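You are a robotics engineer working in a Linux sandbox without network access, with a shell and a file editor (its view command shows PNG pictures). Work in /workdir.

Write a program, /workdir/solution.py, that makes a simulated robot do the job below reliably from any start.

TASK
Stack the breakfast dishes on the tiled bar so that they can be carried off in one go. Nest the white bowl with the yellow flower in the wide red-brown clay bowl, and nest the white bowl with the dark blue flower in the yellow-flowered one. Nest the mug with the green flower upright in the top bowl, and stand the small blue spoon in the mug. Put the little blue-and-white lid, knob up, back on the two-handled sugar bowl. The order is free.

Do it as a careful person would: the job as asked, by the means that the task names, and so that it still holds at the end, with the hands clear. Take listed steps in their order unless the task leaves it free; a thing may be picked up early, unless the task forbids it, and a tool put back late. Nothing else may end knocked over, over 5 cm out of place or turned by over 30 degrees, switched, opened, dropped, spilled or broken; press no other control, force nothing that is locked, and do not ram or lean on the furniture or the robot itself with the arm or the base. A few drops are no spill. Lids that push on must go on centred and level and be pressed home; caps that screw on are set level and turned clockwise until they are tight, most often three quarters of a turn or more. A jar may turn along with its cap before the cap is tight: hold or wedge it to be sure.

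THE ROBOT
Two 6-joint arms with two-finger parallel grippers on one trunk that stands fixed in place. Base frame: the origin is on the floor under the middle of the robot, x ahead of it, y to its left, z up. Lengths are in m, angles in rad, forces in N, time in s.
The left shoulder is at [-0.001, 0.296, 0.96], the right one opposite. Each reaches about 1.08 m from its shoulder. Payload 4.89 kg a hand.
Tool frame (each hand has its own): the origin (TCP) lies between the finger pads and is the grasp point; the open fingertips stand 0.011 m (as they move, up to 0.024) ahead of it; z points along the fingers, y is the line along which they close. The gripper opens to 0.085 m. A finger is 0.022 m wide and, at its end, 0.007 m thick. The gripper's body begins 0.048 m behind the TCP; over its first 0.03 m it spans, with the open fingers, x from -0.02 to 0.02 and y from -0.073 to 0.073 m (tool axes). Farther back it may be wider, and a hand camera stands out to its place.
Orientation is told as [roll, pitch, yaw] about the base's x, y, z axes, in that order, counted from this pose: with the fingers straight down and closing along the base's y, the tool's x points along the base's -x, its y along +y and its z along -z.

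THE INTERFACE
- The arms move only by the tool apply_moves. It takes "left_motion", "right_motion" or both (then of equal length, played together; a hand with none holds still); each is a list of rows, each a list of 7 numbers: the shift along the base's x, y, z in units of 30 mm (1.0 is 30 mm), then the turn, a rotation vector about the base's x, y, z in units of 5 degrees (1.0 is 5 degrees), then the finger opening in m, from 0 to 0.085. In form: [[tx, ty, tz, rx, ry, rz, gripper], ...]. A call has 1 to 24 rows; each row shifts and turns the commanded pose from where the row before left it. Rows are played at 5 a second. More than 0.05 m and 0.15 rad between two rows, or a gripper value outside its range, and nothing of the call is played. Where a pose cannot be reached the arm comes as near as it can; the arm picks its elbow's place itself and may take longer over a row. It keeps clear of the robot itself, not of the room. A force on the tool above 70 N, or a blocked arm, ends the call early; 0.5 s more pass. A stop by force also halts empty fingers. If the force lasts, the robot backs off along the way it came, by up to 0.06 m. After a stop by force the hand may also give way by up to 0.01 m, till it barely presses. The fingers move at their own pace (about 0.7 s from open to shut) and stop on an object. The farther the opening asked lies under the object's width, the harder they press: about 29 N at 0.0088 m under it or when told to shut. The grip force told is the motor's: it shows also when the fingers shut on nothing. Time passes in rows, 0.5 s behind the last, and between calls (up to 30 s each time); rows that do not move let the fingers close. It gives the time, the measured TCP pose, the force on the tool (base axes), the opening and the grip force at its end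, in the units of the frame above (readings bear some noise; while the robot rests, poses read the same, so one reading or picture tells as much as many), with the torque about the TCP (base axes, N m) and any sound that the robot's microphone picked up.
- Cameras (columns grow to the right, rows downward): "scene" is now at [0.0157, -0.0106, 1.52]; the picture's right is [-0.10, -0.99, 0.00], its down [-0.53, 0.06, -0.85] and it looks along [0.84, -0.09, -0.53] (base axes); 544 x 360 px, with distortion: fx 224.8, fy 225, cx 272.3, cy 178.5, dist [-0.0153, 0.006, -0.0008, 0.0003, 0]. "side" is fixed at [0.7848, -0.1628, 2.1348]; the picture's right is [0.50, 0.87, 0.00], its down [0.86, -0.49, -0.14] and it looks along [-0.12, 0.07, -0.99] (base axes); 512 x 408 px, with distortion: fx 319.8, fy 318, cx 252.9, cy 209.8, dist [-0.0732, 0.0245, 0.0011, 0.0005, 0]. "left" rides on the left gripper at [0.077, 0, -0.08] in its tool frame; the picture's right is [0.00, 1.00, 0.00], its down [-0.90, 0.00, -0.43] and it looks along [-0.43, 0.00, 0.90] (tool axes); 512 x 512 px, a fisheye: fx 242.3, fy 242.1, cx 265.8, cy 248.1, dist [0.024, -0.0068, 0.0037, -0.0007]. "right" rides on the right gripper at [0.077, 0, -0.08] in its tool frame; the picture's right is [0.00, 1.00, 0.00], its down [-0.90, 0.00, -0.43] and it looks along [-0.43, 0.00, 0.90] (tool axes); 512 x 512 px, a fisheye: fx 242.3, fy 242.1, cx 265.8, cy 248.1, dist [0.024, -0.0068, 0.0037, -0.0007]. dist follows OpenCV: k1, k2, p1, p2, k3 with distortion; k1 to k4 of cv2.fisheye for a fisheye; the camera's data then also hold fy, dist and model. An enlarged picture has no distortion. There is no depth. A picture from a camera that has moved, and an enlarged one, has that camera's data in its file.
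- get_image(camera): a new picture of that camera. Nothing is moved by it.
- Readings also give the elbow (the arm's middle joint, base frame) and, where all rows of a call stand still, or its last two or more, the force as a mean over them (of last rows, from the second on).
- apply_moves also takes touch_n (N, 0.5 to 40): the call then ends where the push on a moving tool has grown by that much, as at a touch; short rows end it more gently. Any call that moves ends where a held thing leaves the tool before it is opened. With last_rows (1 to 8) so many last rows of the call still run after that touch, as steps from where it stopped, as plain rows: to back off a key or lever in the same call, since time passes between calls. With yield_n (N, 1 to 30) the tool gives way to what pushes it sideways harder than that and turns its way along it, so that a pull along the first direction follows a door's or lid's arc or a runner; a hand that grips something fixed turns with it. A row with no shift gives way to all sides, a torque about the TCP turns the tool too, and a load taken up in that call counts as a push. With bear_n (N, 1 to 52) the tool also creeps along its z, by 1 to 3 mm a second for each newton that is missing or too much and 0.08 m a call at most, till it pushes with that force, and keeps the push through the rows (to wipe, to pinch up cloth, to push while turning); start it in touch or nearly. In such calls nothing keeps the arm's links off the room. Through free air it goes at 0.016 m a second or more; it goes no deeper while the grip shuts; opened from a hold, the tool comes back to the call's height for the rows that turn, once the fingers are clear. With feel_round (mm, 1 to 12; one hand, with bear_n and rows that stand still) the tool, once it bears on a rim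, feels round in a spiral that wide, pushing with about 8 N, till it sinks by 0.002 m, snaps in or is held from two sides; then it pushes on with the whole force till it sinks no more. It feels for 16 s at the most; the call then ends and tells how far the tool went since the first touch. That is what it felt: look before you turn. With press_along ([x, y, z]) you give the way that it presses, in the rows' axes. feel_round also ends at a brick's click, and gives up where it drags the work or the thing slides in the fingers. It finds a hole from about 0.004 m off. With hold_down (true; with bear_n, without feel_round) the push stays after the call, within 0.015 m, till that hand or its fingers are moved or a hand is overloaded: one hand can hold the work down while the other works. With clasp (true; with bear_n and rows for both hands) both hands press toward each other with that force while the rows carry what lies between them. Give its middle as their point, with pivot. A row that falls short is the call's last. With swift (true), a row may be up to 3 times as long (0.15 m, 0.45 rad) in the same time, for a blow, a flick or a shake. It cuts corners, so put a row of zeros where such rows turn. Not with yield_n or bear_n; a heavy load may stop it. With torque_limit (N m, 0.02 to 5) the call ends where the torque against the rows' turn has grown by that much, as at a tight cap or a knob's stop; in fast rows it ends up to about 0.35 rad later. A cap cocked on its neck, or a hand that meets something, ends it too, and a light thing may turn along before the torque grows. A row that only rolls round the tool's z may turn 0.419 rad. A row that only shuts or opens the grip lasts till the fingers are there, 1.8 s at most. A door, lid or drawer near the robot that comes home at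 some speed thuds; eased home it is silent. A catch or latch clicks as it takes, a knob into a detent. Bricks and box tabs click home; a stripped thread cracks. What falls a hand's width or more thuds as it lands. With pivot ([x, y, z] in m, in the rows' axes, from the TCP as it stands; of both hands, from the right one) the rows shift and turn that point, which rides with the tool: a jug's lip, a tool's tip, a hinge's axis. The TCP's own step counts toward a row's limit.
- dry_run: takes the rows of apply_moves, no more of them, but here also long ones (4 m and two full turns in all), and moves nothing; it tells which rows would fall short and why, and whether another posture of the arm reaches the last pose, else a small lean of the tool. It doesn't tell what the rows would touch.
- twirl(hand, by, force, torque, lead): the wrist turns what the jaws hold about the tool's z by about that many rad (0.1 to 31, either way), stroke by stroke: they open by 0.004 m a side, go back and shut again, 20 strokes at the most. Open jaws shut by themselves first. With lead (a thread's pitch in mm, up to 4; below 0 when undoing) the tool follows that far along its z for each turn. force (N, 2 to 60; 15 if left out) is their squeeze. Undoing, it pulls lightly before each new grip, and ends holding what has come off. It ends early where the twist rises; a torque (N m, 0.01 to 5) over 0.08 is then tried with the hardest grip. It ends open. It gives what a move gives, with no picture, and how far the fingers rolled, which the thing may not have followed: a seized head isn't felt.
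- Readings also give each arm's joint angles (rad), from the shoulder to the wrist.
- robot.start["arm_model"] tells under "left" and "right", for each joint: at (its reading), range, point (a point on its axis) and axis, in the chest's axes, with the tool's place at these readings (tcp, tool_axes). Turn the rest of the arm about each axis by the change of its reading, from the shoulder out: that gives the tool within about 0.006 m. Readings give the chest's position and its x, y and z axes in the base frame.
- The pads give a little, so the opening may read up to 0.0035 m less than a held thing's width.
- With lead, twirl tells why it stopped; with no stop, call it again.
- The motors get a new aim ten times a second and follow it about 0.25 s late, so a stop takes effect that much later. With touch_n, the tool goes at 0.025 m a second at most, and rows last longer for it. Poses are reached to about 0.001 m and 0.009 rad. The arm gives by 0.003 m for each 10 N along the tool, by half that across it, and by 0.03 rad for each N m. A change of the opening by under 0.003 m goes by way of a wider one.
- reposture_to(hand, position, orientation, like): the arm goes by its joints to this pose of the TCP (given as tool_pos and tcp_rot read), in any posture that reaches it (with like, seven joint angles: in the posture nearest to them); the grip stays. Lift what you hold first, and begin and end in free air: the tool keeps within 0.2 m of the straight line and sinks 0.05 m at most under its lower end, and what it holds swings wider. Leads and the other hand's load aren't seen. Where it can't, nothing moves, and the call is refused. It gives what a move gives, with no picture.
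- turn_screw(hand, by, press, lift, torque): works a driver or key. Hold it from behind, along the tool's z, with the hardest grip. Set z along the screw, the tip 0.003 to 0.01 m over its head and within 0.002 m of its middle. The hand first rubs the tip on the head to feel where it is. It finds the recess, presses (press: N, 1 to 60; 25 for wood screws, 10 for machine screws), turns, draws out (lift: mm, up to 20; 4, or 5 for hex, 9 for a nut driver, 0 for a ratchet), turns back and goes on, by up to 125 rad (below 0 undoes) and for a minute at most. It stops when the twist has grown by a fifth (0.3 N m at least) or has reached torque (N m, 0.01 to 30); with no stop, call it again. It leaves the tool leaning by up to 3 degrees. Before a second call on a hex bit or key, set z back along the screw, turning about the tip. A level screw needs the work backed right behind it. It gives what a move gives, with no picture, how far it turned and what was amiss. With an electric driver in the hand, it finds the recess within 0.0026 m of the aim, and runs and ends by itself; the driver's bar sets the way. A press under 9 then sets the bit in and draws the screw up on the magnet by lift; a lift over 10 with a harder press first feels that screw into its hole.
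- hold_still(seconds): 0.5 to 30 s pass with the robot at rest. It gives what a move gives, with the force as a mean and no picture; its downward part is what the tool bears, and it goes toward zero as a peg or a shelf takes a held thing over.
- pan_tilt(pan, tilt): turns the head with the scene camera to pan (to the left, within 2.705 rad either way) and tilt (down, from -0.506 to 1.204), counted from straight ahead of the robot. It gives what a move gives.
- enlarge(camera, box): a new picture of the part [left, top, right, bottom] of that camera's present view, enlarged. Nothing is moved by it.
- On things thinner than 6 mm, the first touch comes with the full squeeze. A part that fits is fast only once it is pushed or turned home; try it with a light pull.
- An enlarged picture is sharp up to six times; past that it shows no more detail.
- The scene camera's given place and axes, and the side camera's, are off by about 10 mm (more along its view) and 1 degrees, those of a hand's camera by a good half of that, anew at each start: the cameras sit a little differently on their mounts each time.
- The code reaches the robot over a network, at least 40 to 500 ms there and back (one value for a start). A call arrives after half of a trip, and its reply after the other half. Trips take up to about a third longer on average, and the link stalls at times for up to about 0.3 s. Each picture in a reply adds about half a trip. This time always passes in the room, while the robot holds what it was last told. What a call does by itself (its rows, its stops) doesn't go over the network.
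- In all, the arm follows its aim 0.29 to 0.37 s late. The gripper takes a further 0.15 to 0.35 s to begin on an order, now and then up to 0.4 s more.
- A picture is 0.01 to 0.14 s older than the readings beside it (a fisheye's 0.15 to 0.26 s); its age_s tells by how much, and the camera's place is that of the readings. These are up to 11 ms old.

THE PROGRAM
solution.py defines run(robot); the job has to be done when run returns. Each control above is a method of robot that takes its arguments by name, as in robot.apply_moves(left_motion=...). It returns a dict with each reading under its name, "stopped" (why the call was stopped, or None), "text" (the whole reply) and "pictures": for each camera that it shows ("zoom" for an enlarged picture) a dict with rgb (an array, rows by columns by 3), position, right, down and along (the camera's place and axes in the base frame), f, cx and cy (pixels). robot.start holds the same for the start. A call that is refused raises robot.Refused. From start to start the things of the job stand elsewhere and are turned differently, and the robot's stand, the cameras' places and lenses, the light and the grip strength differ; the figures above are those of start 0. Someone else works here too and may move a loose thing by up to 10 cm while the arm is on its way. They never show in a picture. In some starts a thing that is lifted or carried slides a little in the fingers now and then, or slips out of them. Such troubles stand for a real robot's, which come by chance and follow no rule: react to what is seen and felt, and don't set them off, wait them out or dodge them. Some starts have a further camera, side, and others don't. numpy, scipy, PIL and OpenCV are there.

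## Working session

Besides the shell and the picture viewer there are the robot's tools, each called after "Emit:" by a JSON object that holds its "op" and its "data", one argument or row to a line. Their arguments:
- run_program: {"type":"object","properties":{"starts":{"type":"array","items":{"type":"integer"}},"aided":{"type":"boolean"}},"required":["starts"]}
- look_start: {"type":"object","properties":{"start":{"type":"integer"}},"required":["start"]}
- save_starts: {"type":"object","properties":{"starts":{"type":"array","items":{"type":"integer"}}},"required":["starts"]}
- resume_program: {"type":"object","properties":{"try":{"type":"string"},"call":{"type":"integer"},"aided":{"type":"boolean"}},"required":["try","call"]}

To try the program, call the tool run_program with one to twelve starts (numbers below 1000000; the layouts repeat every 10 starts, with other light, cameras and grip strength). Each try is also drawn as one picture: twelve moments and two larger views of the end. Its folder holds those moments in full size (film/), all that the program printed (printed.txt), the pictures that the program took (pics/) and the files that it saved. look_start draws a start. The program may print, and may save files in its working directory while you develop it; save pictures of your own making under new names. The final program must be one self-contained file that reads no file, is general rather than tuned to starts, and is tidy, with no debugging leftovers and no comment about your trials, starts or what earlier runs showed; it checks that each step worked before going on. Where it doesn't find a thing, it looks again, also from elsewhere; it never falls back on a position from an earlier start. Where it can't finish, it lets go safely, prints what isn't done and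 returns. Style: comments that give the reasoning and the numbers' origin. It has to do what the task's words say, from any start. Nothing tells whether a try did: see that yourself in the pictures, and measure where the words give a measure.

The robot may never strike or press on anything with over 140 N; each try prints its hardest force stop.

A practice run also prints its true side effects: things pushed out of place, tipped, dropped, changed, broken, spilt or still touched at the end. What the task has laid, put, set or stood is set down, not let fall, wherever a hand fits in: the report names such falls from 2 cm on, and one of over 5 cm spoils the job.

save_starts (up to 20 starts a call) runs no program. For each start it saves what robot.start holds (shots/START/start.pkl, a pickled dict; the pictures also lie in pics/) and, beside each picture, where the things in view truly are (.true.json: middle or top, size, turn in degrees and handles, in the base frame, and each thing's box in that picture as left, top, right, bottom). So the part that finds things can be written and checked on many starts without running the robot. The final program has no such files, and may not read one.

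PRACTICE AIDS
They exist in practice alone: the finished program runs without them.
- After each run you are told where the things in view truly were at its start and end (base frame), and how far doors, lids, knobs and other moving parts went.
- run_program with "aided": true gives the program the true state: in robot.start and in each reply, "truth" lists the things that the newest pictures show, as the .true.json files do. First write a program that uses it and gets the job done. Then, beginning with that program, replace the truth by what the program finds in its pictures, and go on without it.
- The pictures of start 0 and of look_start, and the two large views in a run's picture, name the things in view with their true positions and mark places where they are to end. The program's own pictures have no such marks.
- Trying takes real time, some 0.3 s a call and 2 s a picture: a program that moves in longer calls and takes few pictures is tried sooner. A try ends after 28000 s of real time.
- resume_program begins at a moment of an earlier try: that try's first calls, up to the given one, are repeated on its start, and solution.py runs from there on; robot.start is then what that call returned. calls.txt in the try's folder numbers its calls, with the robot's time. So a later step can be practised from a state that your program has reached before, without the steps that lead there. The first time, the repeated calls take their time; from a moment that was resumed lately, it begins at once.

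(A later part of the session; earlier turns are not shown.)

View /tmp/a.png

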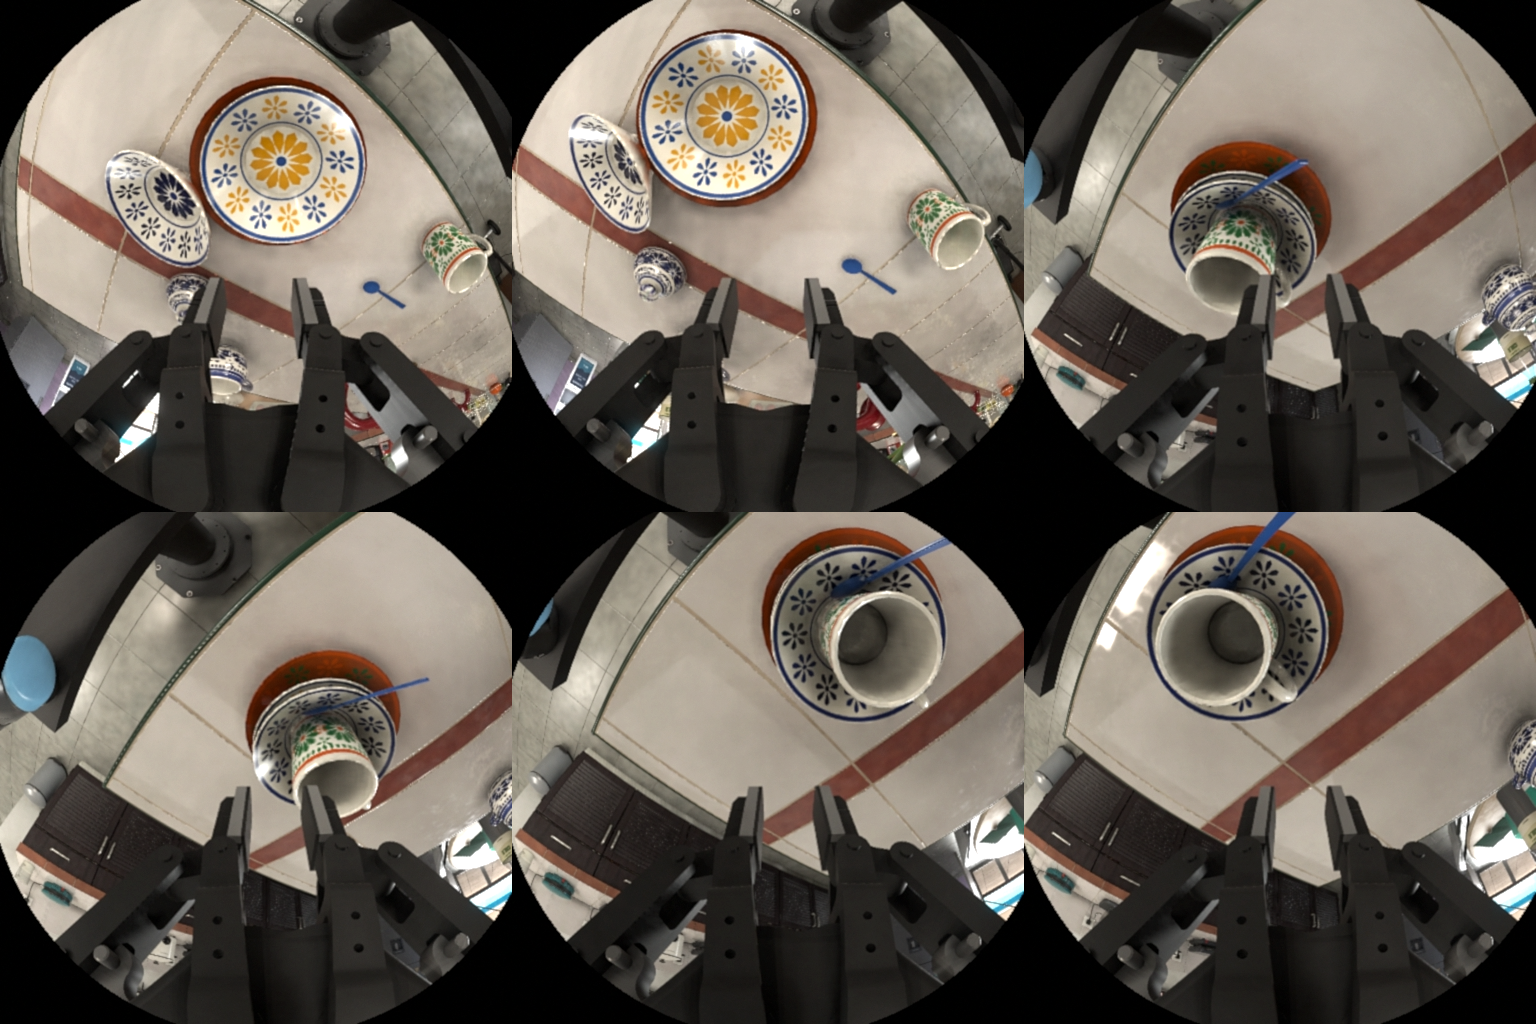

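```bash
cd /workdir; wc -l src/*.py; cat src/00_head.py src/10_geometry.py src/20_arm.py src/30_camera.py
```

```text
   27 src/00_head.py
   83 src/10_geometry.py
   48 src/20_arm.py
  167 src/30_camera.py
  454 src/40_shapes.py
  232 src/50_room.py
   97 src/60_robot.py
  494 src/70_job.py
 1602 total
"""Stack the breakfast dishes on the bar and put the lid back on the sugar bowl.

The hand cameras first sweep over the bar. Their pictures calibrate them, and show the
ornaments and the dishes; a dish is found by laying a model of its painted rings over the
pictures until the two agree. Then one thing after another is

  1. looked at again from close by, since someone may have moved it,
  2. taken by the hand and hold that best suit both taking and placing,
  3. lifted and looked at, to learn just how it sits in the fingers,
  4. carried low and round the other things to over its target, which is looked at too,
  5. lowered until it touches, and let go only if that is at the height of its seat,
  6. seen to rest there.

If a step fails, the hand is emptied, what is out of place is looked for, and the thing is
tried again, preferably from another side.
"""

from functools import lru_cache
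from itertools import combinations, product
from typing import NamedTuple

import cv2
import numpy as np
from scipy.optimize import least_squares
from scipy.spatial.distance import cdist
from scipy.spatial.transform import Rotation

# ---------------------------------------------------------------------------
# Poses (4 x 4 matrices in the base frame; metres and radians throughout)
# ---------------------------------------------------------------------------

UP = np.array([0.0, 0.0, 1.0])
FINGERS_DOWN = np.diag([-1.0, 1.0, -1.0, 1.0])  # the tool at roll = pitch = yaw = 0


def shift(x=0.0, y=0.0, z=0.0):
    """A translation, or an array of them."""
    x, y, z = np.broadcast_arrays(x, y, z)
    pose = np.tile(np.eye(4), x.shape + (1, 1))
    pose[..., 0, 3], pose[..., 1, 3], pose[..., 2, 3] = x, y, z
    return pose


def turn(axis, angle):
    """A rotation about the axis "x", "y" or "z", or an array of them."""
    i, j = {"x": (1, 2), "y": (2, 0), "z": (0, 1)}[axis]
    pose = np.tile(np.eye(4), np.shape(angle) + (1, 1))
    pose[..., i, i] = pose[..., j, j] = np.cos(angle)
    pose[..., j, i] = np.sin(angle)
    pose[..., i, j] = -np.sin(angle)
    return pose


def nudge(step):
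    """The pose of a shift (first three numbers) and a rotation vector (last three)."""
    step = np.asarray(step, float)
    pose = shift(step[..., 0], step[..., 1], step[..., 2])
    pose[..., :3, :3] = Rotation.from_rotvec(step[..., 3:].copy()).as_matrix()
    return pose


def step_between(a, b):
    """The shift and the rotation vector, in base axes, that lead from pose a to pose b."""
    rotation = b[..., :3, :3] @ np.swapaxes(a[..., :3, :3], -1, -2)
    return np.concatenate([b[..., :3, 3] - a[..., :3, 3],
                           Rotation.from_matrix(rotation).as_rotvec()], -1)


def stepped(pose, step):
    """The pose after such a step: the inverse of step_between."""
    change = nudge(step)
    result = change @ pose
    result[..., :3, 3] = pose[..., :3, 3] + change[..., :3, 3]
    return result


def line(a, b, count):
    """Evenly spaced poses from a to b, both included."""
    return stepped(a, np.linspace(0, 1, count)[:, None] * step_between(a, b))


def transform(pose, points):
    """Points (n, 3) of a pose's own frame, told in the base frame."""
    return points @ np.swapaxes(pose[..., :3, :3], -1, -2) + pose[..., None, :3, 3]


def leaning(place, azimuth, lean=0.0, roll=0.0):
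    """The tool at a place, its fingers leaning from straight down toward the azimuth."""
    return shift(*place) @ turn("z", azimuth) @ turn("y", -lean) @ turn("z", roll) @ FINGERS_DOWN


def raised(pose, height):
    return shift(z=height) @ pose


def backed_off(tool, way=0.07):
    """The tool drawn back along its fingers; 70 mm takes them clear of any dish."""
    return tool @ shift(z=-way)


def tilt_of(pose):
    """How far the z axis of a thing is from upright."""
    return np.arccos(np.clip(pose[2, 2], -1, 1))


def distance(a, b):
    """The horizontal distance between two poses."""
    return np.linalg.norm(a[:2, 3] - b[:2, 3])


# ---------------------------------------------------------------------------
# The arms
# ---------------------------------------------------------------------------

HANDS = ("left", "right")

# The right arm as robot.start["arm_model"] gives it; the left one is its mirror image.
SHOULDER = np.array([0.06, -0.42, 0.96])
UPPER_ARM, FOREARM, WRIST_SIDE, WRIST_AHEAD, WRIST_TO_TCP = 0.425, 0.392, 0.134, 0.1, 0.242
MIRROR = np.diag([1.0, -1.0, 1.0, 1.0])
# The joints' ranges, drawn in so that the elbow stays bent and the middle wrist
# joint stays 20 degrees off the line-up in which the wrist locks.
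JOINT_LOW = np.array([-2.0, -1.5, 0.25, -1.05, 0.35, -3.0])
JOINT_HIGH = np.array([2.0, 1.8, 2.6, 4.6, 2.79, 3.0])


def joints_for(hand, tool):
    """The six joint angles that give a tool pose with the elbow up; NaN if out of reach."""
    if hand == "left":
        tool = MIRROR @ tool @ MIRROR
    x, y, z = np.moveaxis(tool[..., :3, 3] - WRIST_TO_TCP * tool[..., :3, 2] - SHOULDER, -1, 0)
    with np.errstate(invalid="ignore"):
        out = np.sqrt(x * x + y * y - WRIST_SIDE ** 2)
        pan = np.arctan2(y, x) - np.arctan2(WRIST_SIDE, out)
        m = turn("z", -pan) @ tool @ FINGERS_DOWN
        pitch = np.arctan2(m[..., 0, 2], m[..., 2, 2])
        out, z = out - WRIST_AHEAD * np.cos(pitch), z + WRIST_AHEAD * np.sin(pitch)
        elbow = np.arccos((out * out + z * z - UPPER_ARM ** 2 - FOREARM ** 2)
                          / (2 * UPPER_ARM * FOREARM))
        lift = np.arctan2(out, z) - np.arctan2(FOREARM * np.sin(elbow),
                                               UPPER_ARM + FOREARM * np.cos(elbow))
        return np.stack([pan, lift, elbow, lift + elbow - pitch,
                         np.arccos(np.clip(-m[..., 1, 2], -1, 1)),
                         -np.arctan2(m[..., 1, 0], m[..., 1, 1])], -1)


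def links_for(hand, joints):
    """The frames of the elbow, the forearm's end, the wrist and the tool."""
    pan, lift, elbow, wrist1, wrist2, wrist3 = np.moveaxis(joints, -1, 0)
    at_elbow = shift(*SHOULDER) @ turn("z", pan) @ turn("y", lift) @ shift(z=UPPER_ARM)
    at_end = at_elbow @ turn("y", elbow) @ shift(z=FOREARM)
    at_wrist = at_end @ turn("y", -wrist1) @ shift(y=WRIST_SIDE)
    tool = (at_wrist @ shift(x=WRIST_AHEAD) @ turn("x", np.pi / 2 - wrist2) @ turn("z", -wrist3)
            @ FINGERS_DOWN @ shift(z=WRIST_TO_TCP))
    frames = [at_elbow, at_end, at_wrist, tool]
    return [MIRROR @ f @ MIRROR for f in frames] if hand == "left" else frames


# ---------------------------------------------------------------------------
# Cameras
# ---------------------------------------------------------------------------

BAR = 0.94  # height of the bar's tiles over the floor
# Where things are looked for: all of the bar that either hand can reach.
SEARCH_X, SEARCH_Y = (0.30, 1.16), (-0.62, 0.90)

# White-balanced RGB to brightness, red against green, and blue against yellow.
OPPONENTS = np.array([[1 / 3, 1 / 3, 1 / 3], [1, -1, 0], [-0.5, -0.5, 1]], np.float32)


def grid(xs, ys, z):
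    """A level grid of points, shaped (len(xs), len(ys), 3)."""
    return np.stack(np.broadcast_arrays(xs[:, None], ys[None, :], z), -1)


def fingertip(opening):
    """How far the tips stand ahead of the TCP: 11 mm wide open, 24 mm shut, on an arc."""
    return np.interp(opening, [0.0, 0.03, 0.06, 0.085], [0.024, 0.0235, 0.019, 0.011])


class View:
    """One picture, its camera, and which of its pixels may be trusted."""

    def __init__(self, picture, mount=np.eye(4)):
        self.told = shift(*picture["position"])
        self.told[:3, :3] = np.transpose([picture["right"], picture["down"], picture["along"]])
        self.pose = self.told @ mount
        self.focal = np.array([picture["f"], picture.get("fy", picture["f"])], np.float32)
        self.centre = np.array([picture["cx"], picture["cy"]], np.float32)
        self.fisheye = picture.get("model") == "fisheye"
        self.dist = [float(k) for k in picture.get("dist", [0] * 5)]
        self.rgb = np.ascontiguousarray(picture["rgb"])
        self.clear = np.zeros(self.rgb.shape[:2], np.uint8)
        self.clear[2:-2, 2:-2] = 1
        if self.fisheye:  # its picture goes black beyond about 1.1 rad off the axis
            disc = np.zeros_like(self.clear)
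            cv2.circle(disc, tuple(map(int, self.centre)), int(1.08 * self.focal[0]), 1, -1)
            self.clear &= disc
        # The bright, nearly grey pixels are the tiles and the glaze. Dividing by
        # their colour takes out the camera's gain and colour cast.
        pixels = self.rgb[self.clear > 0][::7].astype(np.float32)
        pixels = pixels[np.ptp(pixels, axis=1) < 0.28 * pixels.max(1)]
        light = pixels.sum(1)
        white = np.median(pixels[light >= np.percentile(light, 60)], axis=0)
        self.colour = (self.rgb.astype(np.float32) / white) @ OPPONENTS.T
        self.blurred = None

    def pixels_of(self, local):
        """Where points given in the camera's own frame lie in the picture."""
        x, y, z = np.moveaxis(local, -1, 0)
        k = self.dist
        if self.fisheye:
            r = np.sqrt(x * x + y * y) + 1e-9
            angle = np.minimum(np.arctan2(r, z), 1.5)
            a2 = angle * angle
            scale = angle * (1 + a2 * (k[0] + a2 * (k[1] + a2 * (k[2] + a2 * k[3])))) / r
            u, v = x * scale, y * scale
        else:
            x, y = (np.clip(c / np.maximum(z, 1e-4), -2, 2) for c in (x, y))
            r2 = x * x + y * y
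            scale = 1 + r2 * (k[0] + r2 * (k[1] + r2 * k[4]))
            u = x * scale + 2 * k[2] * x * y + k[3] * (r2 + 2 * x * x)
            v = y * scale + 2 * k[3] * x * y + k[2] * (r2 + 2 * y * y)
        return (np.stack([u, v], -1) * self.focal + self.centre).astype(np.float32)

    def project(self, points):
        return self.pixels_of((points - self.pose[:3, 3]) @ self.pose[:3, :3])

    def hide(self, points):
        """Distrust the pixels that a convex body with these corners covers."""
        cv2.fillConvexPoly(self.clear, cv2.convexHull(np.int32(self.project(points))), 0)
        self.blurred = None

    def hide_fingers(self, tool, opening):
        """Distrust the pads, the links that flare out behind them and the gripper's body."""
        gap, tip = opening / 2, fingertip(opening)
        pad = [(gap - 0.001, tip + 0.001), (gap + 0.009, tip + 0.001),
               (gap + 0.017, tip - 0.04), (gap - 0.001, tip - 0.04)]
        links = [(gap - 0.001, tip - 0.038), (gap + 0.024, tip - 0.038),
                 (0.085, -0.065), (0.03, -0.08), (0.0, -0.065)]
        body = [(-0.045, -0.05), (0.045, -0.05), (0.06, -0.085), (-0.06, -0.085)]
        for outline, half_width in ((pad, 0.012), (links, 0.02), (body, 0.03)):
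            for side in (-1, 1):
                self.hide(transform(tool, np.array(
                    [(x, side * y, z) for y, z in outline for x in (-half_width, half_width)])))

    def sample(self, pixels, blur=0.0, enamel=False):
        """Colour and trust (four channels) at these pixels, blurred by so many pixels.

        With `enamel`, the colour is 1 where it is the spoon's blue and 0 elsewhere.
        """
        level = int(np.clip(np.round(np.log2(max(blur, 0.1)) * 2), -2, 8))
        if self.blurred is None or self.blurred[0] != (level, enamel):
            colour = self.colour
            if enamel:
                # The spoon reads -0.19 and 0.45 in the two hues, half that in shade or
                # glint. The dishes' navy ink has next to none of the first.
                hue = np.minimum(colour[..., 1] / -0.04, colour[..., 2] / 0.18)
                colour = np.dstack([np.clip(2 * hue - 1, 0, 1)] * 3)
            if level > -2:
                colour = cv2.GaussianBlur(colour, (0, 0), 2 ** (level / 2))
            self.blurred = (level, enamel), np.dstack([colour, np.float32(self.clear)])
        flat = pixels.reshape(len(pixels), -1, 2)
        found = cv2.remap(self.blurred[1], flat, None, cv2.INTER_LINEAR)
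        return found.reshape(pixels.shape[:-1] + (4,))


def landmarks(view):
    """SIFT features of a view, as base-frame directions' ground points and descriptors.

    The picture is first laid flat on a plane at the dishes' middle height, 1 mm to
    the pixel, so that a painted petal looks alike from every side.
    """
    xs, ys = np.arange(*SEARCH_X, 0.001), np.arange(*SEARCH_Y, 0.001)
    pixels = view.project(grid(xs, ys, BAR + 0.02))
    flat = cv2.cvtColor(cv2.remap(view.rgb, pixels, None, cv2.INTER_CUBIC), cv2.COLOR_RGB2GRAY)
    trusted = cv2.remap(cv2.erode(view.clear, np.ones((15, 15))), pixels, None, cv2.INTER_NEAREST)
    sift = cv2.SIFT_create(nfeatures=1500, contrastThreshold=0.015)
    keys = list({key.pt: key for key in sift.detect(flat, trusted)}.values())
    for key in keys:
        key.angle = 0  # all the flat pictures lie the same way round
    keys, descriptors = sift.compute(flat, keys)
    if len(keys) < 2:
        return np.zeros((0, 3)), np.zeros((0, 128))
    column, row = (np.array([key.pt for key in keys]) - 0.25).T  # SIFT's quarter-pixel offset
    return np.c_[xs[0] + 0.001 * row, ys[0] + 0.001 * column, 0 * row + BAR + 0.02], descriptors


def calibrate(views):
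    """How a hand's camera really sits on its mount.

    The told mount is off by some 5 mm and 0.5 degrees, more than the lid's play.
    With the true one, rays to the same landmark from any two views meet.
    """
    marks = [landmarks(view) for view in views]
    pairs = []
    for i, j in combinations(range(len(views)), 2):
        (at_i, look_i), (at_j, look_j) = marks[i], marks[j]
        if min(len(at_i), len(at_j)) < 2:
            continue
        unlike = cdist(look_i, look_j) + 1e4 * (cdist(at_i, at_j) > 0.05)
        best, (first, second) = unlike.argmin(1), np.sort(unlike, 1)[:, :2].T
        mutual = unlike.argmin(0)[best] == range(len(best))
        sure = mutual & (first < np.minimum(0.8 * second, 250))
        ends = [(views[k].told, transform(np.linalg.inv(views[k].pose), at))
                for k, at in ((i, at_i[sure]), (j, at_j[best[sure]]))]
        pairs.append([(told, ray / np.linalg.norm(ray, axis=1)[:, None]) for told, ray in ends])

    def misses(step):
        """By how many pixels each pair of rays misses, and a weak pull to the told mount."""
        parts = [step / [0.02, 0.02, 0.02, 0.04, 0.04, 0.04]]
        for (told_a, ray_a), (told_b, ray_b) in pairs:
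            a, b = told_a @ nudge(step), told_b @ nudge(step)
            ray_a, ray_b = ray_a @ a[:3, :3].T, ray_b @ b[:3, :3].T
            base = b[:3, 3] - a[:3, 3]
            size = np.linalg.norm(np.c_[np.cross(ray_a, base), np.cross(ray_b, base)], axis=1)
            parts.append(views[0].focal[0] * (np.cross(ray_a, ray_b) @ base) / size)
        return np.concatenate(parts)

    step = np.zeros(6)
    for tolerance in (3.0, 1.0, 0.4):  # pixels; wrong matches count for less each round
        step = least_squares(misses, step, loss="cauchy", f_scale=tolerance, x_scale=0.005).x
    return nudge(step)
```

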